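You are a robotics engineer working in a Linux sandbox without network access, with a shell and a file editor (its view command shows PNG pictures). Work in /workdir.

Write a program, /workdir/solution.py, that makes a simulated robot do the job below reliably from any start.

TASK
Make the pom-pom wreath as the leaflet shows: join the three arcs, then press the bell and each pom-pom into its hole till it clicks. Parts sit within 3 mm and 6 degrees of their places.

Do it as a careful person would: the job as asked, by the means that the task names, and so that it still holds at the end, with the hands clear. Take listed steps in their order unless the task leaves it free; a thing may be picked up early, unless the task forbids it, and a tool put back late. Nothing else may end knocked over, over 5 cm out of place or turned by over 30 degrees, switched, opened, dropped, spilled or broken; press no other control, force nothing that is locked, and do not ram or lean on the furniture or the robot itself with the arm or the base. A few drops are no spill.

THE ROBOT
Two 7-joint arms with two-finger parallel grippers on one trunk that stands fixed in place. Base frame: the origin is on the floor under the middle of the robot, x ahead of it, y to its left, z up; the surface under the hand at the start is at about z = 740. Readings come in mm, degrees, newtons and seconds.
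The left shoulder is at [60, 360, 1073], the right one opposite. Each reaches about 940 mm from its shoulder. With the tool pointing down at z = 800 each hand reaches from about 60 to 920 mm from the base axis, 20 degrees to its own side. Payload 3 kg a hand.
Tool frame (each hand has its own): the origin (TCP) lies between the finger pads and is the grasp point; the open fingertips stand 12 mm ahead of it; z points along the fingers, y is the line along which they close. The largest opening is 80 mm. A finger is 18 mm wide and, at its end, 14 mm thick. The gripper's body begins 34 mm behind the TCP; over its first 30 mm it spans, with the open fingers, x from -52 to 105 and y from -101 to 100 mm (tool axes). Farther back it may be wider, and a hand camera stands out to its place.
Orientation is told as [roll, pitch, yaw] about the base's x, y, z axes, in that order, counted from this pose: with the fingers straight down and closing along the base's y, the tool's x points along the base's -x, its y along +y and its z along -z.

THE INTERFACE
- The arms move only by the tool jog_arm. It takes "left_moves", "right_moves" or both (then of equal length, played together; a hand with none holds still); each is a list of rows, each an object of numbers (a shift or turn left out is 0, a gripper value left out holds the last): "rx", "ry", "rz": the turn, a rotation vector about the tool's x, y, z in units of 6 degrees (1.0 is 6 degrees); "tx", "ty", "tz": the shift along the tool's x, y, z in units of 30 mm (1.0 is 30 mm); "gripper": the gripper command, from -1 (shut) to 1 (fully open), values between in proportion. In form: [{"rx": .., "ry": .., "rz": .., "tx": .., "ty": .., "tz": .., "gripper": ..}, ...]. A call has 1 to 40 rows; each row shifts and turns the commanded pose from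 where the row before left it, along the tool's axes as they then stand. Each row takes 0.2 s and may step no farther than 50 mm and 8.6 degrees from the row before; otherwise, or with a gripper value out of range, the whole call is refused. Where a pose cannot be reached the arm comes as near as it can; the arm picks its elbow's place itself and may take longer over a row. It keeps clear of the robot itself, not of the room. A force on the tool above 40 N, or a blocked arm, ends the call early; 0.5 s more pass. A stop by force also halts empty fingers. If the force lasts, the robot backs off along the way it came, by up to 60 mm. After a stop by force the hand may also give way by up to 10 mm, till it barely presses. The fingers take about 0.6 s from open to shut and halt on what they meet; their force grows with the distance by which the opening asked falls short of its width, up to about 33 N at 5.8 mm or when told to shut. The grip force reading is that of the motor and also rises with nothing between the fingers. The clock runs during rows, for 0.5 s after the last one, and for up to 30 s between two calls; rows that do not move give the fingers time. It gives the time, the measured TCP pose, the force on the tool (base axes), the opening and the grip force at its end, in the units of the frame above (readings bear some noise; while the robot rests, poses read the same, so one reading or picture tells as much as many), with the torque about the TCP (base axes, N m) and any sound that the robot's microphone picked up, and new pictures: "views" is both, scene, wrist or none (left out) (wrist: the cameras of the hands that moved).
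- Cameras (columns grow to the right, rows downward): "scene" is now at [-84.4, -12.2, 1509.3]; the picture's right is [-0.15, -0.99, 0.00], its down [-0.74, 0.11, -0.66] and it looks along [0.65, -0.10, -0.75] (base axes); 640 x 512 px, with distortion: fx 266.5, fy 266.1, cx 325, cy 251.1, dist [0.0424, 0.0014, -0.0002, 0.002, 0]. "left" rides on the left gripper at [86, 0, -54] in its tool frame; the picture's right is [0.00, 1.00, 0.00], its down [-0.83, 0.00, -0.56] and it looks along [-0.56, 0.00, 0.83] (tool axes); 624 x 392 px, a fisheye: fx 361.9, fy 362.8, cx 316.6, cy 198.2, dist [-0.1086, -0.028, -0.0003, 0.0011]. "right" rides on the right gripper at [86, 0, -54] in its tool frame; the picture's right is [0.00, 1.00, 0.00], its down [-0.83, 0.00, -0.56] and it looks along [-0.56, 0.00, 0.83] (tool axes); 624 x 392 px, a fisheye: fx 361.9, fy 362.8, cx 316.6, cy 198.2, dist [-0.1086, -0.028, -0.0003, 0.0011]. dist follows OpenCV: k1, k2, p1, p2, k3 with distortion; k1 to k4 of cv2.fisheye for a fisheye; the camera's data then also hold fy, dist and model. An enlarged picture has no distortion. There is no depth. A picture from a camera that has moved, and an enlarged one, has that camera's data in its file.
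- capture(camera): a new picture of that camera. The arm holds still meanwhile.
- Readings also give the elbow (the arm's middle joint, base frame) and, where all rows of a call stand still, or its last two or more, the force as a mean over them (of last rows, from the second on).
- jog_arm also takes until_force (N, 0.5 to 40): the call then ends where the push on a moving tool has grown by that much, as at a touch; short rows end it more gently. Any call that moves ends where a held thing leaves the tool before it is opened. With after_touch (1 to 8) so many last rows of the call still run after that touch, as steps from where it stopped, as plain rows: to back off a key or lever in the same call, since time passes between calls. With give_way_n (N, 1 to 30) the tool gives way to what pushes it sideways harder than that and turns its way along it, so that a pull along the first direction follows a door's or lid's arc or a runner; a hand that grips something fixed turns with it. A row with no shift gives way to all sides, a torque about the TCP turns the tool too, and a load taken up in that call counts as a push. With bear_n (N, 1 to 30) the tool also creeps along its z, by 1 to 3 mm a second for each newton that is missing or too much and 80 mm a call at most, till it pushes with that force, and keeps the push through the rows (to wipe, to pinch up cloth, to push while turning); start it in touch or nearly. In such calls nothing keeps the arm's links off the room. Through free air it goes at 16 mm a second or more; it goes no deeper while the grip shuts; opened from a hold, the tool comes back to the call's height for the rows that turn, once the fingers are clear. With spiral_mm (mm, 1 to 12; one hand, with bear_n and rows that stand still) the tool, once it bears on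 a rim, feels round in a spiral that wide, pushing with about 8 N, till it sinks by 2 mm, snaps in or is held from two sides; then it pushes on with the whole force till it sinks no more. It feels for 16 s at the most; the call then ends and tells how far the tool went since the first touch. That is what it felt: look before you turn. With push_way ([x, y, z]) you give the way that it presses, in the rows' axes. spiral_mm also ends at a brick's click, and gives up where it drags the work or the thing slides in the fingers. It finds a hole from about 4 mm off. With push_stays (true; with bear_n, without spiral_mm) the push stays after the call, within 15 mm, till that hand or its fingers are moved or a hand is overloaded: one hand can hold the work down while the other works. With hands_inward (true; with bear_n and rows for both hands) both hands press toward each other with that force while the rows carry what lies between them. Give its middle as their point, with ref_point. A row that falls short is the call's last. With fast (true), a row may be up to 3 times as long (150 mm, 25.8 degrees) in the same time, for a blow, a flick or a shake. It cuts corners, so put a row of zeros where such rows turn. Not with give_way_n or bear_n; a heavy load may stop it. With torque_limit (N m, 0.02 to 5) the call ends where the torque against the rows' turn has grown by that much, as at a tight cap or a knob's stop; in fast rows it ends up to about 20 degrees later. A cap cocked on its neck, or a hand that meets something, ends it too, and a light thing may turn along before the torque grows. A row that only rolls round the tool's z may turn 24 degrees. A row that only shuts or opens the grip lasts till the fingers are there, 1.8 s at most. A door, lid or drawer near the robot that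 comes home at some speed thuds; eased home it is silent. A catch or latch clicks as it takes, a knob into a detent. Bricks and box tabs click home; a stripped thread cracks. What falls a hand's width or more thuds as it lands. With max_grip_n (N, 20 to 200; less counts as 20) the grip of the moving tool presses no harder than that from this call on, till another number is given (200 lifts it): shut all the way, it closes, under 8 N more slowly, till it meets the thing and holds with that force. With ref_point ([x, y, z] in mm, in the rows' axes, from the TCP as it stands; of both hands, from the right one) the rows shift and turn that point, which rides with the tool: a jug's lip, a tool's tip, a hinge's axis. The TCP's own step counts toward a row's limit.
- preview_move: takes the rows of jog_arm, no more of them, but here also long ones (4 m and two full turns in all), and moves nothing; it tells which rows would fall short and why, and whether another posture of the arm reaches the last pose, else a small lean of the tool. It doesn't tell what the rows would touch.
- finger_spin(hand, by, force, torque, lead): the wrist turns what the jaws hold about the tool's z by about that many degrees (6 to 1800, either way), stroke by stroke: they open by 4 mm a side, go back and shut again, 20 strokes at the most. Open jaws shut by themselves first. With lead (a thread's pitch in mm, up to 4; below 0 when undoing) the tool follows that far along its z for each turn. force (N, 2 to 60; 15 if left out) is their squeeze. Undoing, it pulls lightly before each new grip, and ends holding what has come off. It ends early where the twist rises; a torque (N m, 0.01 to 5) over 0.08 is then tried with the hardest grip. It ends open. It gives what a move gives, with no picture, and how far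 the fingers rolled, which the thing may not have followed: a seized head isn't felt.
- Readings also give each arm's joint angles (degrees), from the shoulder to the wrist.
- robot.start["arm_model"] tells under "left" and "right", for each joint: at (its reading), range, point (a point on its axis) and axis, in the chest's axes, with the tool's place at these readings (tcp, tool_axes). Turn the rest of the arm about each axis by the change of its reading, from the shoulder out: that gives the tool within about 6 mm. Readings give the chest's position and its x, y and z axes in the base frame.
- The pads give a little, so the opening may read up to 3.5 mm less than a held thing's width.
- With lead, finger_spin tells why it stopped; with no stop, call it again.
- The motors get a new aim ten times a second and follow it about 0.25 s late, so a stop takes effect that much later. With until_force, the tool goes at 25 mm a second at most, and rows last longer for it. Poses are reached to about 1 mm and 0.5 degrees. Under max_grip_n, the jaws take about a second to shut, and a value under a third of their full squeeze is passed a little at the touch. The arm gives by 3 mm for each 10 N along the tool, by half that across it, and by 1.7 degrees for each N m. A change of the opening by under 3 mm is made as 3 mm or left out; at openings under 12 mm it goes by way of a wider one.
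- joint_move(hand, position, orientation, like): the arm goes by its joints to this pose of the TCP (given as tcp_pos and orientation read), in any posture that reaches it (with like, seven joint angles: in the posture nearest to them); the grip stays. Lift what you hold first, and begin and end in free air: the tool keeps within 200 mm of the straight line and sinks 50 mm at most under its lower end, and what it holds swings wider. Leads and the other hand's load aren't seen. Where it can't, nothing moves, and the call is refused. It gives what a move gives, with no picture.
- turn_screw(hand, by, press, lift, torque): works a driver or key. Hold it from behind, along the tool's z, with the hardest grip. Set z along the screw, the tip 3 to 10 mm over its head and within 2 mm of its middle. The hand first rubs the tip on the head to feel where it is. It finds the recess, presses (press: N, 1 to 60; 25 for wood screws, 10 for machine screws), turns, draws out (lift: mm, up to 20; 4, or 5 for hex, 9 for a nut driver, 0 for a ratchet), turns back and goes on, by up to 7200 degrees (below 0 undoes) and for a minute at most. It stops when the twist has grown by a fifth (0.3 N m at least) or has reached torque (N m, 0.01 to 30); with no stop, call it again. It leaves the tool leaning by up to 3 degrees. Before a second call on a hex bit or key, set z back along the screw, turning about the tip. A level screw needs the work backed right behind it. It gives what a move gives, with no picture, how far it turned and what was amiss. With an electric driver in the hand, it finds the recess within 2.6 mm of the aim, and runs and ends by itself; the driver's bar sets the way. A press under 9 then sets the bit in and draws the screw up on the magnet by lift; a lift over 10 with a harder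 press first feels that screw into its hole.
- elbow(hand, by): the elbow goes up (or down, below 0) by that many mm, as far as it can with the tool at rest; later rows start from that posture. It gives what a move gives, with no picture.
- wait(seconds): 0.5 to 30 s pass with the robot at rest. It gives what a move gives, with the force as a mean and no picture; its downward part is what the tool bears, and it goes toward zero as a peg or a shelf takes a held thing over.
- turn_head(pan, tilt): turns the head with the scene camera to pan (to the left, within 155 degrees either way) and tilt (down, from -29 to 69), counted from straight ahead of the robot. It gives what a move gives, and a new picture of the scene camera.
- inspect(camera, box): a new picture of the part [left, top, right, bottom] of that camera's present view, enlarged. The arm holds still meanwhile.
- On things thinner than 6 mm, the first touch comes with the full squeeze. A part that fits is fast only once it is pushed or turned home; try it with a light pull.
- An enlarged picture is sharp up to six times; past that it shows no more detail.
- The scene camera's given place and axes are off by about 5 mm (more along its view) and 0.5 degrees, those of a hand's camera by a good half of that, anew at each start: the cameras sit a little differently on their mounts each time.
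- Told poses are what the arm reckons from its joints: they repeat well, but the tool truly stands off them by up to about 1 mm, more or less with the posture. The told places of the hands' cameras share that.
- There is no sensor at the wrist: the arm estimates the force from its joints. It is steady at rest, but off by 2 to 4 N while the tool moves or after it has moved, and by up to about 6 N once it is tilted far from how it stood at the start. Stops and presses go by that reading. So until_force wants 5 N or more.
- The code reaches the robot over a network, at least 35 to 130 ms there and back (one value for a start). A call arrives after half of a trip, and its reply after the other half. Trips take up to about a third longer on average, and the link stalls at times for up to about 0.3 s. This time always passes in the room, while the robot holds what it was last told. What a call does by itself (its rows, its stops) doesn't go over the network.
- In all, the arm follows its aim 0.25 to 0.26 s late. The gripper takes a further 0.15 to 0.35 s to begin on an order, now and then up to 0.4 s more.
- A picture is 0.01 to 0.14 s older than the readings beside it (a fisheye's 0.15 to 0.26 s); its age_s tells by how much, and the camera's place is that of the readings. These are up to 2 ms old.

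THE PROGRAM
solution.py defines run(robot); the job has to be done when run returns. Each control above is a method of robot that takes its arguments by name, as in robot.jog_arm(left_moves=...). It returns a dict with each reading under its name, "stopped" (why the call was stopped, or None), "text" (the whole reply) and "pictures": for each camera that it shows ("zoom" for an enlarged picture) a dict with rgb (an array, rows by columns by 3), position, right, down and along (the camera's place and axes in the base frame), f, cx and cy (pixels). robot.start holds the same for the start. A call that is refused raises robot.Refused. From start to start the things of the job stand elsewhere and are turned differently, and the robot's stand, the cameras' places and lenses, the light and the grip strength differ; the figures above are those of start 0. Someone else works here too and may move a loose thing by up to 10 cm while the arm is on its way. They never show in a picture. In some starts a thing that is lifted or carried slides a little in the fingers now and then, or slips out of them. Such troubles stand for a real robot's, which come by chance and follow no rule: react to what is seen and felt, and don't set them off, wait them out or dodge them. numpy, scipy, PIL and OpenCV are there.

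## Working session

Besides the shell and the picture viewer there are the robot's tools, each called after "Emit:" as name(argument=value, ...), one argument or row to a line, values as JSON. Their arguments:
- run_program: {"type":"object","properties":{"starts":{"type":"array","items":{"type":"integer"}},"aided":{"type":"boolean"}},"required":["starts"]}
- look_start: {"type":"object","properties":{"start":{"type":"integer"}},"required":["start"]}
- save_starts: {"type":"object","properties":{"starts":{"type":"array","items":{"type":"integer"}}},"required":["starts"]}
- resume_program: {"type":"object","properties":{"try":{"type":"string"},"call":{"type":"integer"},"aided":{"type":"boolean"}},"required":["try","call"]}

Start 0 reads:
time_s: 0.0
left_tcp_pos: [480.3, 206.3, 1083.1]
left_orientation: [0.0, 0.1, 0.0]
left_ft_force: [0.0, 0.0, 0.0]
left_ft_torque: [0.0, 0.0, 0.0]
left_grip_width: 80.0
left_finger_force: 0.1
left_joint angles: [11.7, -17.9, 7.8, 135.9, 2.7, 61.9, 17.9]
left_elbow: [39.1, 352.9, 1399.0]
right_tcp_pos: [557.2, -308.7, 1058.4]
right_orientation: [0.1, -0.2, 0.5]
right_ft_force: [0.0, 0.0, 0.0]
right_ft_torque: [0.0, 0.0, 0.0]
right_grip_width: 80.0
right_finger_force: 0.0
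right_joint angles: [2.6, -7.4, 3.2, 129.1, 0.6, 58.1, 5.0]
right_elbow: [101.2, -354.1, 1397.1]
chest position: [0.0, 0.2, 1073.1]
chest axes: [[1.0, 0.0, 0.0], [0.0, 1.0, 0.0], [0.0, 0.0, 1.0]]
head pan, tilt: [-8.7, 48.7]
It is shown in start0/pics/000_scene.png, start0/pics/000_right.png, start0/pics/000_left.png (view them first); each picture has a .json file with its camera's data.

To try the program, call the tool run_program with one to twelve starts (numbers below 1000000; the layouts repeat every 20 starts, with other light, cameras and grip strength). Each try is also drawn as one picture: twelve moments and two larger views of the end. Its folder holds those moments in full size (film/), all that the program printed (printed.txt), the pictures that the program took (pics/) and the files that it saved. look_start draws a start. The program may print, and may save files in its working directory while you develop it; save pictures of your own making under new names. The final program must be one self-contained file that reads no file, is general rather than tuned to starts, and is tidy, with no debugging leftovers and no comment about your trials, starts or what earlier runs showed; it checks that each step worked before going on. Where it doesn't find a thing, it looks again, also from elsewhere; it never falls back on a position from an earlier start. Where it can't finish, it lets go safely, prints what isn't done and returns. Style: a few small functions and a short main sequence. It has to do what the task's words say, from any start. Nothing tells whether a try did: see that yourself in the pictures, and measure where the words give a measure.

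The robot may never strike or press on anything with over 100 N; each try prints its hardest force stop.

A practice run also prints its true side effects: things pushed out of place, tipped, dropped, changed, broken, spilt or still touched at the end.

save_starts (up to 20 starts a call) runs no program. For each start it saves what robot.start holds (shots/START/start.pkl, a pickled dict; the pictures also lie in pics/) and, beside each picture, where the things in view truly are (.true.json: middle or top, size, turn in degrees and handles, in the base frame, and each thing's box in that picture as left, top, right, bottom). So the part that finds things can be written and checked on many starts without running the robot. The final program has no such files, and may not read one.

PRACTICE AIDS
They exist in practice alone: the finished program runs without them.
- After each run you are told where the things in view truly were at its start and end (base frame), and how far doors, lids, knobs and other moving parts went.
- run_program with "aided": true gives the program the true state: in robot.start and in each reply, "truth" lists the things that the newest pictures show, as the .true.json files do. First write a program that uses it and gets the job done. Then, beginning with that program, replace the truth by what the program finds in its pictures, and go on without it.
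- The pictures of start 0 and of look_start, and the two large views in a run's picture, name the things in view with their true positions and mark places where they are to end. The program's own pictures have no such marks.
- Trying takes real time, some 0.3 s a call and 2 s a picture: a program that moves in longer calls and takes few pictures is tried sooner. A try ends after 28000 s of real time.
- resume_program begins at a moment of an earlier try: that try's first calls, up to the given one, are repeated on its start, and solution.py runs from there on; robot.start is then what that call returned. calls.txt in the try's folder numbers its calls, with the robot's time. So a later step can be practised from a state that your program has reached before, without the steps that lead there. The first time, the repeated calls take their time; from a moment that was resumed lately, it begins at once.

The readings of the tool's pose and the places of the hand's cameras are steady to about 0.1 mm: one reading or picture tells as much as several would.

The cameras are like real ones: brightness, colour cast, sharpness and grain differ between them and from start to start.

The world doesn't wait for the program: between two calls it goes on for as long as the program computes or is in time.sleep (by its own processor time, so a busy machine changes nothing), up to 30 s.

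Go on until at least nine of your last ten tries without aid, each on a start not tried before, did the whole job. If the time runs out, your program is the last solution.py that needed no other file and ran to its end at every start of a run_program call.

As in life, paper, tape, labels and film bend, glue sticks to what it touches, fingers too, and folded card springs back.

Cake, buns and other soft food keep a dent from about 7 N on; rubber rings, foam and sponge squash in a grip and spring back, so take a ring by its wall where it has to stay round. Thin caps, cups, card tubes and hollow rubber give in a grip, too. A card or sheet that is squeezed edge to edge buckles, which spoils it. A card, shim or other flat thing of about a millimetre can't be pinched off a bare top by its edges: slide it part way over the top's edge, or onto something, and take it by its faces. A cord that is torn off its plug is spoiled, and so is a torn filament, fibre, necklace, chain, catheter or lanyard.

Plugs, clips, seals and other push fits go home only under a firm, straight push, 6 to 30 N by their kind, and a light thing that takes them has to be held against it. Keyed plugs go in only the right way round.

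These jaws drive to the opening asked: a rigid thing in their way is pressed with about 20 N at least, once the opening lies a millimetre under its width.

```bash
cd /workdir; ls -laR . | head -50; for f in start0/pics/*.json; do echo $f; cat $f; echo; done; nproc; free -g; python3 -V
```

```text
.:
total 16
drwxr-xr-x  4 agent agent 4096 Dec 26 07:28 .
drwxr-xr-x 22 root  root  4096 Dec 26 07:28 ..
drwxr-xr-x  2 agent agent 4096 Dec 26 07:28 pics
drwxr-xr-x  3 agent agent 4096 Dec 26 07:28 start0

./pics:
total 8
drwxr-xr-x 2 agent agent 4096 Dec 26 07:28 .
drwxr-xr-x 4 agent agent 4096 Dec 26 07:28 ..

./start0:
total 12
drwxr-xr-x 3 agent agent 4096 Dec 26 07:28 .
drwxr-xr-x 4 agent agent 4096 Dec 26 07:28 ..
drwxr-xr-x 2 agent agent 4096 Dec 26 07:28 pics

./start0/pics:
total 1176
drwxr-xr-x 2 agent agent   4096 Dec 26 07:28 .
drwxr-xr-x 3 agent agent   4096 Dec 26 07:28 ..
-rw-r--r-- 1 agent agent    269 Jan  1  1970 000_left.json
-rw-r--r-- 1 agent agent 347994 Jan  1  1970 000_left.png
-rw-r--r-- 1 agent agent    270 Jan  1  1970 000_right.json
-rw-r--r-- 1 agent agent 373534 Jan  1  1970 000_right.png
-rw-r--r-- 1 agent agent    274 Jan  1  1970 000_scene.json
-rw-r--r-- 1 agent agent 455103 Jan  1  1970 000_scene.png
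start0/pics/000_left.json
{"position": [393.8, 205.4, 1138.2], "right": [0.0003, 1.0, -0.0008], "down": [0.827, 0.0002, 0.5623], "along": [0.5623, -0.0008, -0.827], "f": 361.9, "cx": 316.6, "cy": 198.2, "fy": 362.8, "dist": [-0.1086, -0.028, -0.0003, 0.0011], "model": "fisheye", "age_s": 0.194}
start0/pics/000_right.json
{"position": [471.0, -309.8, 1112.3], "right": [-0.0081, 1.0, 0.0012], "down": [0.8247, 0.006, 0.5655], "along": [0.5655, 0.0056, -0.8247], "f": 361.9, "cx": 316.6, "cy": 198.2, "fy": 362.8, "dist": [-0.1086, -0.028, -0.0003, 0.0011], "model": "fisheye", "age_s": 0.235}
start0/pics/000_scene.json
{"position": [-84.4, -12.2, 1509.3], "right": [-0.1511, -0.9885, 0.0], "down": [-0.7425, 0.1135, -0.6602], "along": [0.6526, -0.0997, -0.7511], "f": 266.5, "cx": 325.0, "cy": 251.1, "fy": 266.1, "dist": [0.0424, 0.0014, -0.0002, 0.002, 0], "model": "radial", "age_s": 0.025}
2
               total        used        free      shared  buff/cache   available
Mem:               3           0           3           0           0           3
Swap:              0           0           0
Python 3.13.15
```

View /workdir/start0/pics/000_scene.png

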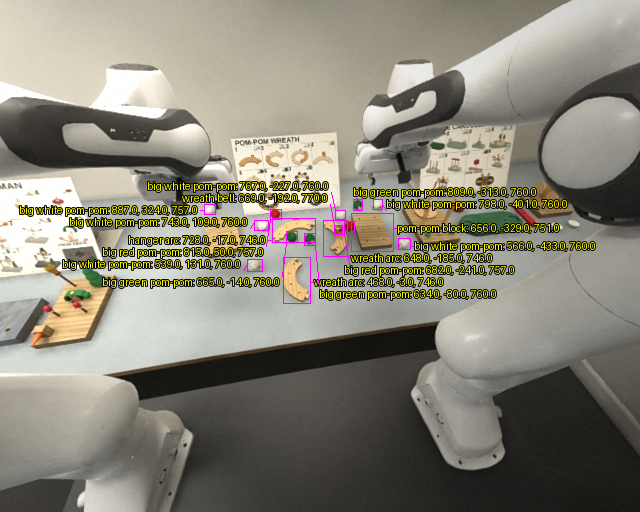

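View /workdir/start0/pics/000_right.png

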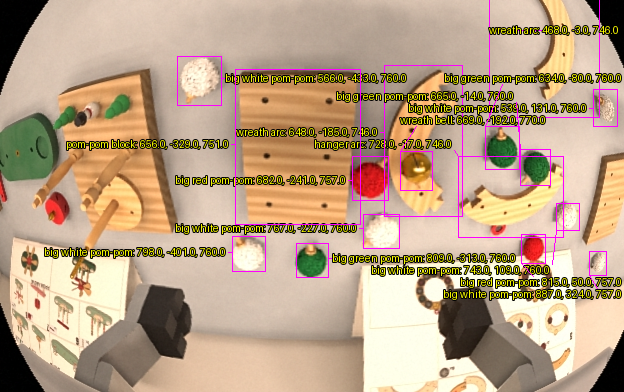

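View /workdir/start0/pics/000_left.png

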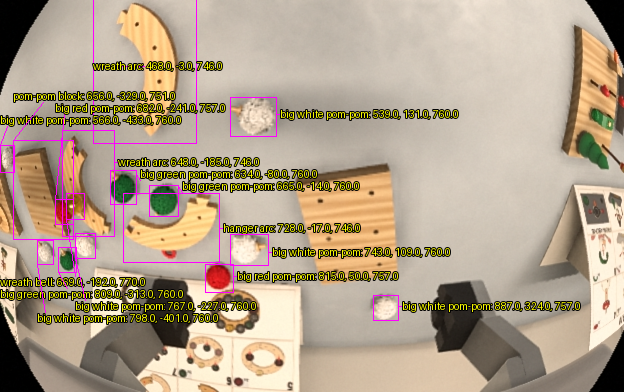

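Emit:
save_starts(
  starts=[0,1,2,3,4,5,6,7,8,9,10,11,12,13,14,15,16,17,18,19],
)

```text
shots/0: start.pkl, pics/000_scene.true.json, pics/000_right.true.json, pics/000_left.true.json
shots/1: start.pkl, pics/000_scene.true.json, pics/000_right.true.json, pics/000_left.true.json
shots/2: start.pkl, pics/000_scene.true.json, pics/000_right.true.json, pics/000_left.true.json
shots/3: start.pkl, pics/000_scene.true.json, pics/000_right.true.json, pics/000_left.true.json
shots/4: start.pkl, pics/000_scene.true.json, pics/000_right.true.json, pics/000_left.true.json
shots/5: start.pkl, pics/000_scene.true.json, pics/000_right.true.json, pics/000_left.true.json
shots/6: start.pkl, pics/000_scene.true.json, pics/000_right.true.json, pics/000_left.true.json
shots/7: start.pkl, pics/000_scene.true.json, pics/000_right.true.json, pics/000_left.true.json
shots/8: start.pkl, pics/000_scene.true.json, pics/000_right.true.json, pics/000_left.true.json
shots/9: start.pkl, pics/000_scene.true.json, pics/000_right.true.json, pics/000_left.true.json
shots/10: start.pkl, pics/000_scene.true.json, pics/000_right.true.json, pics/000_left.true.json
shots/11: start.pkl, pics/000_scene.true.json, pics/000_right.true.json, pics/000_left.true.json
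shots/12: start.pkl, pics/000_scene.true.json, pics/000_right.true.json, pics/000_left.true.json
shots/13: start.pkl, pics/000_scene.true.json, pics/000_right.true.json, pics/000_left.true.json
shots/14: start.pkl, pics/000_scene.true.json, pics/000_right.true.json, pics/000_left.true.json
shots/15: start.pkl, pics/000_scene.true.json, pics/000_right.true.json, pics/000_left.true.json
shots/16: start.pkl, pics/000_scene.true.json, pics/000_right.true.json, pics/000_left.true.json
shots/17: start.pkl, pics/000_scene.true.json, pics/000_right.true.json, pics/000_left.true.json
shots/18: start.pkl, pics/000_scene.true.json, pics/000_right.true.json, pics/000_left.true.json
shots/19: start.pkl, pics/000_scene.true.json, pics/000_right.true.json, pics/000_left.true.json
```

Emit:
look_start(
  start=1,
)

```text
time_s: 0.0
left_tcp_pos: [633.9, 110.2, 1075.7]
left_orientation: [0.0, 0.0, 0.0]
left_ft_force: [0.0, 0.0, 0.0]
left_ft_torque: [0.0, 0.0, 0.0]
left_grip_width: 80.1
left_finger_force: 0.1
left_joint angles: [19.1, 13.3, 4.8, 100.4, -1.2, 66.3, 24.3]
left_elbow: [202.0, 302.9, 1362.0]
right_tcp_pos: [488.7, -336.5, 984.1]
right_orientation: [0.0, 0.0, 0.0]
right_ft_force: [0.0, 0.0, 0.0]
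right_ft_torque: [0.0, 0.0, 0.0]
right_grip_width: 80.1
right_finger_force: 0.1
right_joint angles: [0.8, -13.2, 2.4, 147.3, 0.7, 45.8, 2.6]
right_elbow: [68.1, -355.9, 1398.8]
chest position: [0.1, 0.0, 1073.1]
chest axes: [[1.0, -0.0002, 0.0], [0.0002, 1.0, 0.0], [0.0, 0.0, 1.0]]
head pan, tilt: [-15.2, 51.9]
pictures: runs/002_start1/pics/000_scene.png, runs/002_start1/pics/000_right.png, runs/002_start1/pics/000_left.png
```

```bash
cd /workdir; ls -R shots/0 runs; cat shots/0/pics/000_scene.true.json; echo; python3 -c "
import pickle
d=pickle.load(open('shots/0/start.pkl','rb'))
for k,v in d.items():
    if k=='pictures':
        for c,p in v.items(): print(c,{a:(b if a!='rgb' else b.shape) for a,b in p.items()})
    else: print(k,v)
"; pip list 2>/dev/null
```

```text
runs:
002_start1

runs/002_start1:
pics

runs/002_start1/pics:
000_left.json
000_left.png
000_right.json
000_right.png
000_scene.json
000_scene.png

shots/0:
pics
start.pkl

shots/0/pics:
000_left.json
000_left.png
000_left.true.json
000_right.json
000_right.png
000_right.true.json
000_scene.json
000_scene.png
000_scene.true.json
{"time_s": 0.0, "things": [{"name": "hanger arc", "centre": [728.0, -17.0, 746.0], "size": [190.0, 100.0, 12.0], "yaw": -73.0, "tilt": 0, "foot_top_z": [740.0, 752.0], "box": [272, 218, 315, 242]}, {"name": "wreath arc", "centre": [468.0, -3.0, 746.0], "size": [190.0, 81.0, 12.0], "yaw": 3.0, "tilt": 0, "foot_top_z": [740.0, 752.0], "box": [283, 257, 310, 303]}, {"name": "wreath arc", "centre": [648.0, -185.0, 746.0], "size": [190.0, 81.0, 12.0], "yaw": -179.0, "tilt": 0, "foot_top_z": [740.0, 752.0], "box": [323, 220, 347, 256]}, {"name": "big white pom-pom", "centre": [539.0, 131.0, 760.0], "size": [40.0, 40.0, 52.0], "yaw": -111.0, "tilt": 90, "foot_top_z": [740.0, 780.0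], "box": [247, 259, 262, 271]}, {"name": "wreath bell", "centre": [669.0, -192.0, 770.0], "size": [35.0, 35.0, 47.0], "yaw": 21.0, "tilt": 90, "foot_top_z": [752.0, 787.0], "box": [334, 225, 342, 234]}, {"name": "big white pom-pom", "centre": [743.0, 109.0, 760.0], "size": [40.0, 40.0, 52.0], "yaw": 103.0, "tilt": 90, "foot_top_z": [740.0, 780.0], "box": [254, 220, 268, 230]}, {"name": "big green pom-pom", "centre": [809.0, -313.0, 760.0], "size": [40.0, 40.0, 52.0], "yaw": -179.0, "tilt": 90, "foot_top_z": [740.0, 780.0], "box": [353, 199, 362, 210]}, {"name": "big white pom-pom", "centre": [767.0, -227.0, 760.0], "size": [40.0, 40.0, 52.0], "yaw": -42.0, "tilt": 90, "foot_top_z": [740.0, 780.0], "box": [335, 210, 345, 219]}, {"name": "big red pom-pom", "centre": [815.0, 50.0, 757.0], "size": [40.0, 40.0, 52.0], "yaw": -101.0, "tilt": 64, "foot_top_z": [720.0, 794.0], "box": [270, 209, 281, 219]}, {"name": "big white pom-pom", "centre": [887.0, 324.0, 757.0], "size": [40.0, 40.0, 52.0], "yaw": 143.0, "tilt": 63, "foot_top_z": [724.0, 790.0], "box": [204, 204, 215, 214]}, {"name": "big green pom-pom", "centre": [665.0, -14.0, 760.0], "size": [40.0, 40.0, 52.0], "yaw": -37.0, "tilt": 90, "foot_top_z": [740.0, 780.0], "box": [286, 231, 297, 242]}, {"name": "big white pom-pom", "centre": [566.0, -433.0, 760.0], "size": [40.0, 40.0, 52.0], "yaw": -121.0, "tilt": 90, "foot_top_z": [736.0, 784.0], "box": [398, 238, 410, 249]}, {"name": "big red pom-pom", "centre": [682.0, -241.0, 757.0], "size": [40.0, 40.0, 52.0], "yaw": 106.0, "tilt": 64, "foot_top_z": [723.0, 790.0], "box": [344, 221, 354, 233]}, {"name": "big white pom-pom", "centre": [798.0, -401.0, 760.0], "size": [40.0, 40.0, 52.0], "yaw": -160.0, "tilt": 90, "foot_top_z": [740.0, 780.0], "box": [373, 199, 382, 209]},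 {"name": "big green pom-pom", "centre": [634.0, -80.0, 760.0], "size": [40.0, 40.0, 52.0], "yaw": -160.0, "tilt": 90, "foot_top_z": [740.0, 780.0], "box": [304, 233, 315, 245]}, {"name": "pom-pom block", "centre": [656.0, -329.0, 751.0], "size": [120.0, 185.0, 22.0], "yaw": -91.0, "tilt": 0, "foot_top_z": [740.0, 762.0], "box": [351, 213, 393, 251]}]}
stopped None
text time_s: 0.0
left_tcp_pos: [480.3, 206.3, 1083.1]
left_orientation: [0.0, 0.1, 0.0]
left_ft_force: [0.0, 0.0, 0.0]
left_ft_torque: [0.0, 0.0, 0.0]
left_grip_width: 80.0
left_finger_force: 0.1
left_joint angles: [11.7, -17.9, 7.8, 135.9, 2.7, 61.9, 17.9]
left_elbow: [39.1, 352.9, 1399.0]
right_tcp_pos: [557.2, -308.7, 1058.4]
right_orientation: [0.1, -0.2, 0.5]
right_ft_force: [0.0, 0.0, 0.0]
right_ft_torque: [0.0, 0.0, 0.0]
right_grip_width: 80.0
right_finger_force: 0.0
right_joint angles: [2.6, -7.4, 3.2, 129.1, 0.6, 58.1, 5.0]
right_elbow: [101.2, -354.1, 1397.1]
chest position: [0.0, 0.2, 1073.1]
chest axes: [[1.0, 0.0, 0.0], [0.0, 1.0, 0.0], [0.0, 0.0, 1.0]]
head pan, tilt: [-8.7, 48.7]
time_s 0.0
left_tcp_pos [480.3, 206.3, 1083.1]
left_orientation [0.0, 0.1, 0.0]
left_ft_force [0.0, 0.0, 0.0]
left_ft_torque [0.0, 0.0, 0.0]
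left_grip_width 80.0
left_finger_force 0.1
left_joint angles [11.7, -17.9, 7.8, 135.9, 2.7, 61.9, 17.9]
left_elbow [39.1, 352.9, 1399.0]
right_tcp_pos [557.2, -308.7, 1058.4]
right_orientation [0.1, -0.2, 0.5]
right_ft_force [0.0, 0.0, 0.0]
right_ft_torque [0.0, 0.0, 0.0]
right_grip_width 80.0
right_finger_force 0.0
right_joint angles [2.6, -7.4, 3.2, 129.1, 0.6, 58.1, 5.0]
right_elbow [101.2, -354.1, 1397.1]
chest position [0.0, 0.2, 1073.1]
chest axes [[1.0, 0.0, 0.0], [0.0, 1.0, 0.0], [0.0, 0.0, 1.0]]
head pan, tilt [-8.7, 48.7]
scene {'position': array([ -84.4,  -12.2, 1509.3]), 'right': array([-0.1511, -0.9885,  0.    ]), 'down': array([-0.7425,  0.1135, -0.6602]), 'along': array([ 0.6526, -0.0997, -0.7511]), 'f': 266.5, 'cx': 325.0, 'cy': 251.1, 'fy': 266.1, 'dist': array([ 0.0424,  0.0014, -0.0002,  0.002 ,  0.    ]), 'model': 'radial', 'age_s': 0.025, 'rgb': (512, 640, 3)}
right {'position': array([ 471. , -309.8, 1112.3]), 'right': array([-0.0081,  1.    ,  0.0012]), 'down': array([0.8247, 0.006 , 0.5655]), 'along': array([ 0.5655,  0.0056, -0.8247]), 'f': 361.9, 'cx': 316.6, 'cy': 198.2, 'fy': 362.8, 'dist': array([-0.1086, -0.028 , -0.0003,  0.0011]), 'model': 'fisheye', 'age_s': 0.235, 'rgb': (392, 624, 3)}
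left {'position': array([ 393.8,  205.4, 1138.2]), 'right': array([ 3.e-04,  1.e+00, -8.e-04]), 'down': array([8.270e-01, 2.000e-04, 5.623e-01]), 'along': array([ 5.623e-01, -8.000e-04, -8.270e-01]), 'f': 361.9, 'cx': 316.6, 'cy': 198.2, 'fy': 362.8, 'dist': array([-0.1086, -0.028 , -0.0003,  0.0011]), 'model': 'fisheye', 'age_s': 0.194, 'rgb': (392, 624, 3)}
arm_model {'left': {'at': [11.74, -17.86, 7.79, 135.91, 2.75, 61.88, 17.87], 'range': [[-164.0, 164.0], [-99.0, 99.0], [-164.0, 164.0], [6.0, 174.0], [-164.0, 164.0], [-33.0, 179.0], [-209.0, 119.0]], 'point': [[60.0, 360.0, 0.0], [60.0, 360.0, 0.0], [-34.9, 379.7, 300.8], [39.0, 352.9, 325.8], [397.0, 233.3, 217.2], [397.0, 233.3, 217.2], [480.6, 206.3, 110.1]], 'axis': [[0.0, 0.0, -1.0], [0.2034, 0.9791, 0.0], [0.3004, -0.0624, -0.9518], [0.3279, 0.9438, 0.0416], [-0.839, 0.2707, 0.4721], [0.3067, 0.9518, -0.0006], [0.001, 0.0004, 1.0]], 'slides': [False, False, False, False, False, False, False], 'tcp': [480.5, 206.3, 10.1], 'tool_axes': [[-1.0, -0.0002, 0.001], [-0.0002, 1.0, -0.0004], [-0.001, -0.0004, -1.0]]}, 'right': {'at': [2.6, -7.4, 3.2, 129.12, 0.58, 58.09, 5.01], 'range': [[-164.0, 164.0], [-99.0, 99.0], [-164.0, 164.0], [6.0, 174.0], [-164.0, 164.0], [-33.0, 179.0], [-209.0, 119.0]], 'point': [[60.0, -360.0, 0.0], [60.0, -360.0, 0.0], [19.3, -361.8, 313.4], [100.7, -353.5, 324.0], [468.9, -317.2, 192.2], [468.9, -317.2, 192.2], [556.8, -308.7, 85.4]], 'axis': [[0.0, 0.0, 1.0], [-0.0454, 0.999, 0.0], [-0.1286, -0.0058, 0.9917], [-0.1006, 0.9949, -0.0072], [0.8465, 0.0818, -0.526], [-0.0953, 0.9954, 0.0014], [0.0028, 0.0017, -1.0]], 'slides': [False, False, False, False, False, False, False], 'tcp': [557.1, -308.5, -14.6], 'tool_axes': [[-1.0, -0.008, -0.0029], [-0.0081, 1.0, 0.0017], [0.0028, 0.0017, -1.0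]]}}
```

View /workdir/runs/002_start1/pics/000_scene.png

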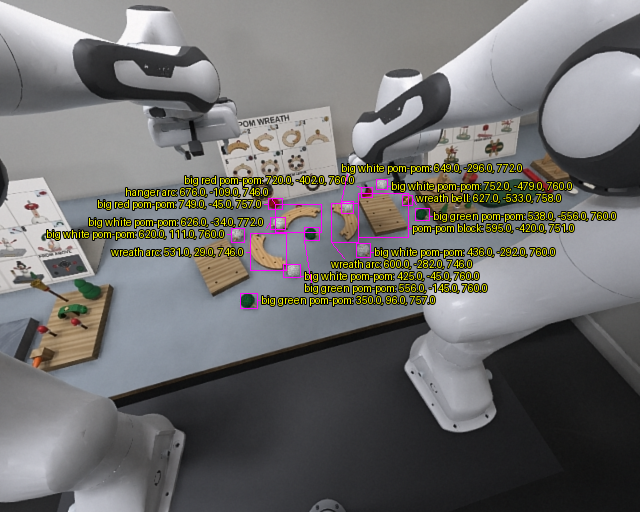

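```bash
cd /workdir; cat > truth.py <<'E'
import json,sys
for s in map(int,sys.argv[1:]):
    seen={}
    for c in ['scene','right','left']:
        for t in json.load(open(f'shots/{s}/pics/000_{c}.true.json'))['things']:
            seen[(t['name'],tuple(t['centre']))]=t
    print('start',s)
    for k in sorted(seen):
        t=seen[k]; print('  ',t['name'],t['centre'],t['size'],t['yaw'],t['tilt'],t['foot_top_z'],{a:b for a,b in t.items() if a not in('name','centre','size','yaw','tilt','foot_top_z','box')} or '')
E
python3 truth.py 0 1 2 3 4 5 6 7 8 9
```

```text
start 0
   big green pom-pom [634.0, -80.0, 760.0] [40.0, 40.0, 52.0] -160.0 90 [740.0, 780.0] 
   big green pom-pom [665.0, -14.0, 760.0] [40.0, 40.0, 52.0] -37.0 90 [740.0, 780.0] 
   big green pom-pom [809.0, -313.0, 760.0] [40.0, 40.0, 52.0] -179.0 90 [740.0, 780.0] 
   big red pom-pom [682.0, -241.0, 757.0] [40.0, 40.0, 52.0] 106.0 64 [723.0, 790.0] 
   big red pom-pom [815.0, 50.0, 757.0] [40.0, 40.0, 52.0] -101.0 64 [720.0, 794.0] 
   big white pom-pom [539.0, 131.0, 760.0] [40.0, 40.0, 52.0] -111.0 90 [740.0, 780.0] 
   big white pom-pom [566.0, -433.0, 760.0] [40.0, 40.0, 52.0] -121.0 90 [736.0, 784.0] 
   big white pom-pom [743.0, 109.0, 760.0] [40.0, 40.0, 52.0] 103.0 90 [740.0, 780.0] 
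   big white pom-pom [767.0, -227.0, 760.0] [40.0, 40.0, 52.0] -42.0 90 [740.0, 780.0] 
   big white pom-pom [798.0, -401.0, 760.0] [40.0, 40.0, 52.0] -160.0 90 [740.0, 780.0] 
   big white pom-pom [887.0, 324.0, 757.0] [40.0, 40.0, 52.0] 143.0 63 [724.0, 790.0] 
   hanger arc [728.0, -17.0, 746.0] [190.0, 100.0, 12.0] -73.0 0 [740.0, 752.0] 
   pom-pom block [656.0, -329.0, 751.0] [120.0, 185.0, 22.0] -91.0 0 [740.0, 762.0] 
   wreath arc [468.0, -3.0, 746.0] [190.0, 81.0, 12.0] 3.0 0 [740.0, 752.0] 
   wreath arc [648.0, -185.0, 746.0] [190.0, 81.0, 12.0] -179.0 0 [740.0, 752.0] 
   wreath bell [669.0, -192.0, 770.0] [35.0, 35.0, 47.0] 21.0 90 [752.0, 787.0] 
start 1
   big green pom-pom [350.0, 96.0, 757.0] [40.0, 40.0, 52.0] 76.0 64 [724.0, 790.0] 
   big green pom-pom [538.0, -556.0, 760.0] [40.0, 40.0, 52.0] -151.0 90 [740.0, 780.0] 
   big green pom-pom [556.0, -145.0, 760.0] [40.0, 40.0, 52.0] -118.0 90 [740.0, 780.0] 
   big red pom-pom [720.0, -402.0, 760.0] [40.0, 40.0, 52.0] 13.0 90 [740.0, 780.0] 
   big red pom-pom [749.0, -45.0, 757.0] [40.0, 40.0, 52.0] 64.0 63 [725.0, 790.0] 
   big white pom-pom [425.0, -45.0, 760.0] [40.0, 40.0, 52.0] 72.0 90 [740.0, 780.0] 
   big white pom-pom [436.0, -292.0, 760.0] [40.0, 40.0, 52.0] -159.0 90 [740.0, 780.0] 
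   big white pom-pom [620.0, 111.0, 760.0] [40.0, 40.0, 52.0] 162.0 90 [740.0, 780.0] 
   big white pom-pom [626.0, -34.0, 772.0] [40.0, 40.0, 52.0] 103.0 90 [752.0, 792.0] 
   big white pom-pom [649.0, -296.0, 772.0] [40.0, 40.0, 52.0] 21.0 90 [752.0, 792.0] 
   big white pom-pom [752.0, -479.0, 760.0] [40.0, 40.0, 52.0] -17.0 90 [740.0, 780.0] 
   hanger arc [676.0, -109.0, 746.0] [190.0, 100.0, 12.0] -75.0 0 [740.0, 752.0] 
   pom-pom block [595.0, -420.0, 751.0] [120.0, 185.0, 22.0] -90.0 0 [740.0, 762.0] 
   wreath arc [531.0, 29.0, 746.0] [190.0, 81.0, 12.0] 21.0 0 [740.0, 752.0] 
   wreath arc [600.0, -282.0, 746.0] [190.0, 81.0, 12.0] 175.0 0 [740.0, 752.0] 
   wreath bell [627.0, -533.0, 758.0] [35.0, 35.0, 47.0] 123.0 90 [740.0, 775.0] 
start 2
   big green pom-pom [546.0, 425.0, 760.0] [40.0, 40.0, 52.0] -23.0 90 [740.0, 780.0] 
   big green pom-pom [563.0, -384.0, 760.0] [40.0, 40.0, 52.0] 165.0 90 [740.0, 780.0] 
   big green pom-pom [573.0, 57.0, 757.0] [40.0, 40.0, 52.0] 14.0 64 [721.0, 793.0] 
   big red pom-pom [453.0, -157.0, 760.0] [40.0, 40.0, 52.0] 171.0 90 [740.0, 780.0] 
   big red pom-pom [722.0, 189.0, 760.0] [40.0, 40.0, 52.0] 34.0 90 [740.0, 780.0] 
   big white pom-pom [370.0, 274.0, 757.0] [40.0, 40.0, 52.0] -161.0 64 [723.0, 790.0] 
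   big white pom-pom [519.0, -17.0, 757.0] [40.0, 40.0, 52.0] 108.0 63 [720.0, 794.0] 
   big white pom-pom [598.0, -183.0, 757.0] [40.0, 40.0, 52.0] 115.0 64 [723.0, 790.0] 
   big white pom-pom [621.0, 174.0, 772.0] [40.0, 40.0, 52.0] -3.0 90 [752.0, 792.0] 
   big white pom-pom [668.0, -185.0, 761.0] [40.0, 40.0, 52.0] 140.0 98 [733.0, 789.0] 
   big white pom-pom [733.0, -280.0, 760.0] [40.0, 40.0, 52.0] 36.0 90 [740.0, 780.0] 
   hanger arc [671.0, -9.0, 746.0] [190.0, 100.0, 12.0] 1.0 0 [740.0, 752.0] 
   pom-pom block [595.0, -270.0, 751.0] [120.0, 185.0, 22.0] -90.0 0 [740.0, 762.0] 
   wreath arc [584.0, -126.0, 746.0] [190.0, 81.0, 12.0] -178.0 0 [740.0, 752.0] 
   wreath arc [599.0, 152.0, 746.0] [190.0, 81.0, 12.0] -4.0 0 [740.0, 752.0] 
   wreath bell [725.0, -345.0, 758.0] [35.0, 35.0, 47.0] 148.0 90 [740.0, 775.0] 
start 3
   big green pom-pom [375.0, -136.0, 757.0] [40.0, 40.0, 52.0] 70.0 63 [722.0, 792.0] 
   big green pom-pom [561.0, 360.0, 760.0] [40.0, 40.0, 52.0] -81.0 90 [735.0, 785.0] 
   big green pom-pom [706.0, -274.0, 760.0] [40.0, 40.0, 52.0] -80.0 82 [732.0, 787.0] 
   big red pom-pom [439.0, -306.0, 760.0] [40.0, 40.0, 52.0] -123.0 90 [740.0, 780.0] 
   big red pom-pom [730.0, 275.0, 760.0] [40.0, 40.0, 52.0] -7.0 90 [740.0, 780.0] 
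   big white pom-pom [465.0, 94.0, 760.0] [40.0, 40.0, 52.0] -149.0 90 [740.0, 780.0] 
   big white pom-pom [560.0, -259.0, 772.0] [40.0, 40.0, 52.0] -28.0 90 [752.0, 792.0] 
   big white pom-pom [595.0, -109.0, 760.0] [40.0, 40.0, 52.0] -125.0 90 [740.0, 780.0] 
   big white pom-pom [721.0, -426.0, 760.0] [40.0, 40.0, 52.0] 10.0 90 [740.0, 780.0] 
   big white pom-pom [745.0, -238.0, 760.0] [40.0, 40.0, 52.0] -159.0 90 [740.0, 780.0] 
   big white pom-pom [766.0, 184.0, 760.0] [40.0, 40.0, 52.0] -100.0 90 [740.0, 780.0] 
   hanger arc [672.0, -16.0, 746.0] [190.0, 100.0, 12.0] -50.0 0 [740.0, 752.0] 
   pom-pom block [581.0, -371.0, 751.0] [120.0, 185.0, 22.0] -92.0 0 [740.0, 762.0] 
   wreath arc [413.0, -30.0, 746.0] [190.0, 81.0, 12.0] -19.0 0 [740.0, 752.0] 
   wreath arc [584.0, -226.0, 746.0] [190.0, 81.0, 12.0] -178.0 0 [740.0, 752.0] 
   wreath bell [709.0, -316.0, 763.0] [35.0, 35.0, 47.0] 31.0 180 [740.0, 787.0] 
start 4
   big green pom-pom [489.0, -533.0, 760.0] [40.0, 40.0, 52.0] 153.0 90 [740.0, 780.0] 
   big green pom-pom [599.0, 316.0, 760.0] [40.0, 40.0, 52.0] 69.0 90 [734.0, 786.0] 
   big green pom-pom [673.0, -160.0, 772.0] [40.0, 40.0, 52.0] -149.0 104 [741.0, 803.0] 
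   big red pom-pom [573.0, 289.0, 757.0] [40.0, 40.0, 52.0] 74.0 64 [723.0, 790.0] 
   big red pom-pom [766.0, -411.0, 760.0] [40.0, 40.0, 52.0] -96.0 90 [740.0, 780.0] 
   big white pom-pom [450.0, -35.0, 772.0] [40.0, 40.0, 52.0] 115.0 90 [752.0, 792.0] 
   big white pom-pom [463.0, -396.0, 760.0] [40.0, 40.0, 52.0] 179.0 90 [740.0, 780.0] 
   big white pom-pom [538.0, -44.0, 760.0] [40.0, 40.0, 52.0] 17.0 90 [740.0, 780.0] 
   big white pom-pom [588.0, 23.0, 772.0] [40.0, 40.0, 52.0] -79.0 90 [752.0, 792.0] 
   big white pom-pom [655.0, -531.0, 760.0] [40.0, 40.0, 52.0] 8.0 90 [740.0, 780.0] 
   big white pom-pom [724.0, -509.0, 760.0] [40.0, 40.0, 52.0] 77.0 90 [740.0, 780.0] 
   hanger arc [656.0, -89.0, 746.0] [190.0, 100.0, 12.0] -55.0 0 [740.0, 752.0] 
   pom-pom block [595.0, -420.0, 751.0] [120.0, 185.0, 22.0] -90.0 0 [740.0, 762.0] 
   wreath arc [510.0, -8.0, 746.0] [190.0, 81.0, 12.0] 22.0 0 [740.0, 752.0] 
   wreath arc [668.0, -281.0, 746.0] [190.0, 81.0, 12.0] 176.0 0 [740.0, 752.0] 
   wreath bell [594.0, -315.0, 758.0] [35.0, 35.0, 47.0] -40.0 90 [740.0, 775.0] 
start 5
   big green pom-pom [469.0, 66.0, 760.0] [40.0, 40.0, 52.0] -168.0 90 [740.0, 780.0] 
   big green pom-pom [740.0, -480.0, 760.0] [40.0, 40.0, 52.0] -11.0 90 [740.0, 780.0] 
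   big green pom-pom [750.0, 31.0, 760.0] [40.0, 40.0, 52.0] -141.0 90 [732.0, 788.0] 
   big red pom-pom [541.0, 261.0, 760.0] [40.0, 40.0, 52.0] 157.0 90 [740.0, 780.0] 
   big red pom-pom [544.0, -551.0, 760.0] [40.0, 40.0, 52.0] -144.0 90 [740.0, 780.0] 
   big white pom-pom [446.0, -365.0, 760.0] [40.0, 40.0, 52.0] -142.0 90 [740.0, 780.0] 
   big white pom-pom [551.0, -76.0, 757.0] [40.0, 40.0, 52.0] 44.0 63 [721.0, 793.0] 
   big white pom-pom [632.0, -569.0, 757.0] [40.0, 40.0, 52.0] 37.0 63 [724.0, 790.0] 
   big white pom-pom [666.0, 257.0, 760.0] [40.0, 40.0, 52.0] 28.0 90 [740.0, 780.0] 
   big white pom-pom [744.0, -323.0, 760.0] [40.0, 40.0, 52.0] -42.0 90 [740.0, 780.0] 
   big white pom-pom [761.0, 78.0, 757.0] [40.0, 40.0, 52.0] 123.0 64 [724.0, 790.0] 
   hanger arc [666.0, -111.0, 746.0] [190.0, 100.0, 12.0] -74.0 0 [740.0, 752.0] 
   pom-pom block [595.0, -420.0, 751.0] [120.0, 185.0, 22.0] -90.0 0 [740.0, 762.0] 
   wreath arc [553.0, 12.0, 746.0] [190.0, 81.0, 12.0] 3.0 0 [740.0, 752.0] 
   wreath arc [571.0, -285.0, 746.0] [190.0, 81.0, 12.0] -173.0 0 [740.0, 752.0] 
   wreath bell [703.0, -426.0, 760.0] [35.0, 35.0, 47.0] -22.0 118 [730.0, 791.0] 
start 6
   big green pom-pom [460.0, -241.0, 760.0] [40.0, 40.0, 52.0] -134.0 90 [740.0, 780.0] 
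   big green pom-pom [469.0, -101.0, 760.0] [40.0, 40.0, 52.0] 27.0 90 [740.0, 780.0] 
   big green pom-pom [680.0, 53.0, 772.0] [40.0, 40.0, 52.0] 109.0 90 [752.0, 792.0] 
   big red pom-pom [523.0, 318.0, 760.0] [40.0, 40.0, 52.0] -171.0 90 [740.0, 780.0] 
   big red pom-pom [738.0, -271.0, 760.0] [40.0, 40.0, 52.0] 107.0 90 [740.0, 780.0] 
   big white pom-pom [442.0, 277.0, 760.0] [40.0, 40.0, 52.0] 136.0 90 [740.0, 780.0] 
   big white pom-pom [467.0, -361.0, 760.0] [40.0, 40.0, 52.0] 176.0 90 [740.0, 780.0] 
   big white pom-pom [657.0, -484.0, 760.0] [40.0, 40.0, 52.0] -173.0 90 [740.0, 780.0] 
   big white pom-pom [734.0, -459.0, 760.0] [40.0, 40.0, 52.0] 156.0 90 [740.0, 780.0] 
   big white pom-pom [746.0, 115.0, 760.0] [40.0, 40.0, 52.0] -77.0 90 [740.0, 780.0] 
   big white pom-pom [759.0, 240.0, 760.0] [40.0, 40.0, 52.0] 144.0 90 [740.0, 780.0] 
   hanger arc [637.0, -77.0, 746.0] [190.0, 100.0, 12.0] -164.0 0 [740.0, 752.0] 
   pom-pom block [595.0, 210.0, 751.0] [120.0, 185.0, 22.0] -90.0 0 [740.0, 762.0] 
   wreath arc [584.0, -226.0, 746.0] [190.0, 81.0, 12.0] -178.0 0 [740.0, 752.0] 
   wreath arc [622.0, 76.0, 746.0] [190.0, 81.0, 12.0] 0.0 0 [740.0, 752.0] 
   wreath bell [663.0, -292.0, 754.0] [35.0, 35.0, 47.0] 44.0 64 [722.0, 787.0] 
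start 7
   big green pom-pom [457.0, 467.0, 760.0] [40.0, 40.0, 52.0] -5.0 90 [740.0, 780.0] 
   big green pom-pom [566.0, -278.0, 760.0] [40.0, 40.0, 52.0] 61.0 90 [740.0, 780.0] 
   big green pom-pom [619.0, 193.0, 763.0] [40.0, 40.0, 52.0] -23.0 118 [726.0, 800.0] 
   big red pom-pom [485.0, -283.0, 760.0] [40.0, 40.0, 52.0] 161.0 90 [740.0, 780.0] 
   big red pom-pom [590.0, 507.0, 760.0] [40.0, 40.0, 52.0] -30.0 90 [740.0, 780.0] 
   big white pom-pom [444.0, -196.0, 760.0] [40.0, 40.0, 52.0] -4.0 90 [740.0, 780.0] 
   big white pom-pom [605.0, -78.0, 764.0] [40.0, 40.0, 52.0] -88.0 128 [729.0, 799.0] 
   big white pom-pom [645.0, 338.0, 760.0] [40.0, 40.0, 52.0] 44.0 90 [740.0, 780.0] 
   big white pom-pom [694.0, 258.0, 760.0] [40.0, 40.0, 52.0] 154.0 90 [740.0, 780.0] 
   big white pom-pom [739.0, 173.0, 757.0] [40.0, 40.0, 52.0] 29.0 61 [722.0, 792.0] 
   big white pom-pom [744.0, -81.0, 760.0] [40.0, 40.0, 52.0] 94.0 90 [740.0, 780.0] 
   hanger arc [692.0, 148.0, 746.0] [190.0, 100.0, 12.0] -74.0 0 [740.0, 752.0] 
   pom-pom block [595.0, -170.0, 751.0] [120.0, 185.0, 22.0] -90.0 0 [740.0, 762.0] 
   wreath arc [511.0, 142.0, 746.0] [190.0, 81.0, 12.0] 74.0 0 [740.0, 752.0] 
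   wreath arc [583.0, -27.0, 746.0] [190.0, 81.0, 12.0] -179.0 0 [740.0, 752.0] 
   wreath bell [741.0, -239.0, 758.0] [35.0, 35.0, 47.0] 141.0 90 [740.0, 775.0] 
start 8
   big green pom-pom [534.0, 514.0, 760.0] [40.0, 40.0, 52.0] 139.0 90 [740.0, 780.0] 
   big green pom-pom [658.0, -265.0, 760.0] [40.0, 40.0, 52.0] 165.0 90 [740.0, 780.0] 
   big green pom-pom [711.0, 80.0, 772.0] [40.0, 40.0, 52.0] -123.0 90 [752.0, 792.0] 
   big red pom-pom [612.0, -77.0, 757.0] [40.0, 40.0, 52.0] 124.0 64 [724.0, 790.0] 
   big red pom-pom [756.0, 443.0, 760.0] [40.0, 40.0, 52.0] -94.0 90 [740.0, 780.0] 
   big white pom-pom [458.0, -39.0, 760.0] [40.0, 40.0, 52.0] 179.0 90 [740.0, 780.0] 
   big white pom-pom [464.0, 406.0, 760.0] [40.0, 40.0, 52.0] -126.0 90 [740.0, 780.0] 
   big white pom-pom [526.0, 210.0, 763.0] [40.0, 40.0, 52.0] -26.0 116 [730.0, 796.0] 
   big white pom-pom [539.0, -34.0, 772.0] [40.0, 40.0, 52.0] 83.0 90 [752.0, 792.0] 
   big white pom-pom [613.0, 277.0, 760.0] [40.0, 40.0, 52.0] -179.0 90 [740.0, 780.0] 
   big white pom-pom [725.0, -271.0, 760.0] [40.0, 40.0, 52.0] 34.0 90 [740.0, 780.0] 
   hanger arc [677.0, 132.0, 746.0] [190.0, 100.0, 12.0] -74.0 0 [740.0, 752.0] 
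   pom-pom block [595.0, 410.0, 751.0] [120.0, 185.0, 22.0] -90.0 0 [740.0, 762.0] 
   wreath arc [404.0, 168.0, 746.0] [190.0, 81.0, 12.0] -145.0 0 [740.0, 752.0] 
   wreath arc [574.0, -37.0, 746.0] [190.0, 81.0, 12.0] 5.0 0 [740.0, 752.0] 
   wreath bell [473.0, -256.0, 758.0] [35.0, 35.0, 47.0] -162.0 90 [735.0, 780.0] 
start 9
   big green pom-pom [550.0, -237.0, 757.0] [40.0, 40.0, 52.0] 111.0 64 [723.0, 790.0] 
   big green pom-pom [688.0, 108.0, 760.0] [40.0, 40.0, 52.0] -37.0 90 [739.0, 781.0] 
   big green pom-pom [697.0, 76.0, 758.0] [40.0, 40.0, 52.0] 19.0 73 [727.0, 789.0] 
   big red pom-pom [439.0, -353.0, 760.0] [40.0, 40.0, 52.0] 42.0 90 [740.0, 780.0] 
   big red pom-pom [579.0, -61.0, 772.0] [40.0, 40.0, 52.0] 54.0 90 [752.0, 792.0] 
   big white pom-pom [421.0, 159.0, 760.0] [40.0, 40.0, 52.0] 176.0 90 [740.0, 780.0] 
   big white pom-pom [480.0, -432.0, 760.0] [40.0, 40.0, 52.0] 21.0 90 [740.0, 780.0] 
   big white pom-pom [488.0, 171.0, 759.0] [40.0, 40.0, 52.0] -152.0 90 [735.0, 784.0] 
   big white pom-pom [596.0, -451.0, 760.0] [40.0, 40.0, 52.0] -93.0 90 [737.0, 783.0] 
   big white pom-pom [614.0, 166.0, 762.0] [40.0, 40.0, 52.0] -75.0 116 [729.0, 796.0] 
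   big white pom-pom [727.0, -313.0, 760.0] [40.0, 40.0, 52.0] 99.0 90 [740.0, 780.0] 
   hanger arc [631.0, -33.0, 746.0] [190.0, 100.0, 12.0] -2.0 0 [740.0, 752.0] 
   pom-pom block [563.0, -323.0, 751.0] [120.0, 185.0, 22.0] -88.0 0 [740.0, 762.0] 
   wreath arc [490.0, 115.0, 746.0] [190.0, 81.0, 12.0] 7.0 0 [740.0, 752.0] 
   wreath arc [548.0, -180.0, 746.0] [190.0, 81.0, 12.0] -176.0 0 [740.0, 752.0] 
   wreath bell [653.0, -224.0, 754.0] [35.0, 35.0, 47.0] -64.0 64 [722.0, 787.0] 
```

```bash
cd /workdir; mkdir -p v; python3 -c "
import pickle,cv2,numpy as np
ims=[]
for s in range(6):
    d=pickle.load(open(f'shots/{s}/start.pkl','rb'))
    im=d['pictures']['scene']['rgb'][90:350,150:490]
    ims.append(cv2.resize(im,None,fx=2,fy=2,interpolation=cv2.INTER_CUBIC))
o=np.vstack([np.hstack(ims[i:i+2]) for i in (0,2,4)])
cv2.imwrite('v/a.png',o[:,:,::-1])
"
```

```text
(no output)
```

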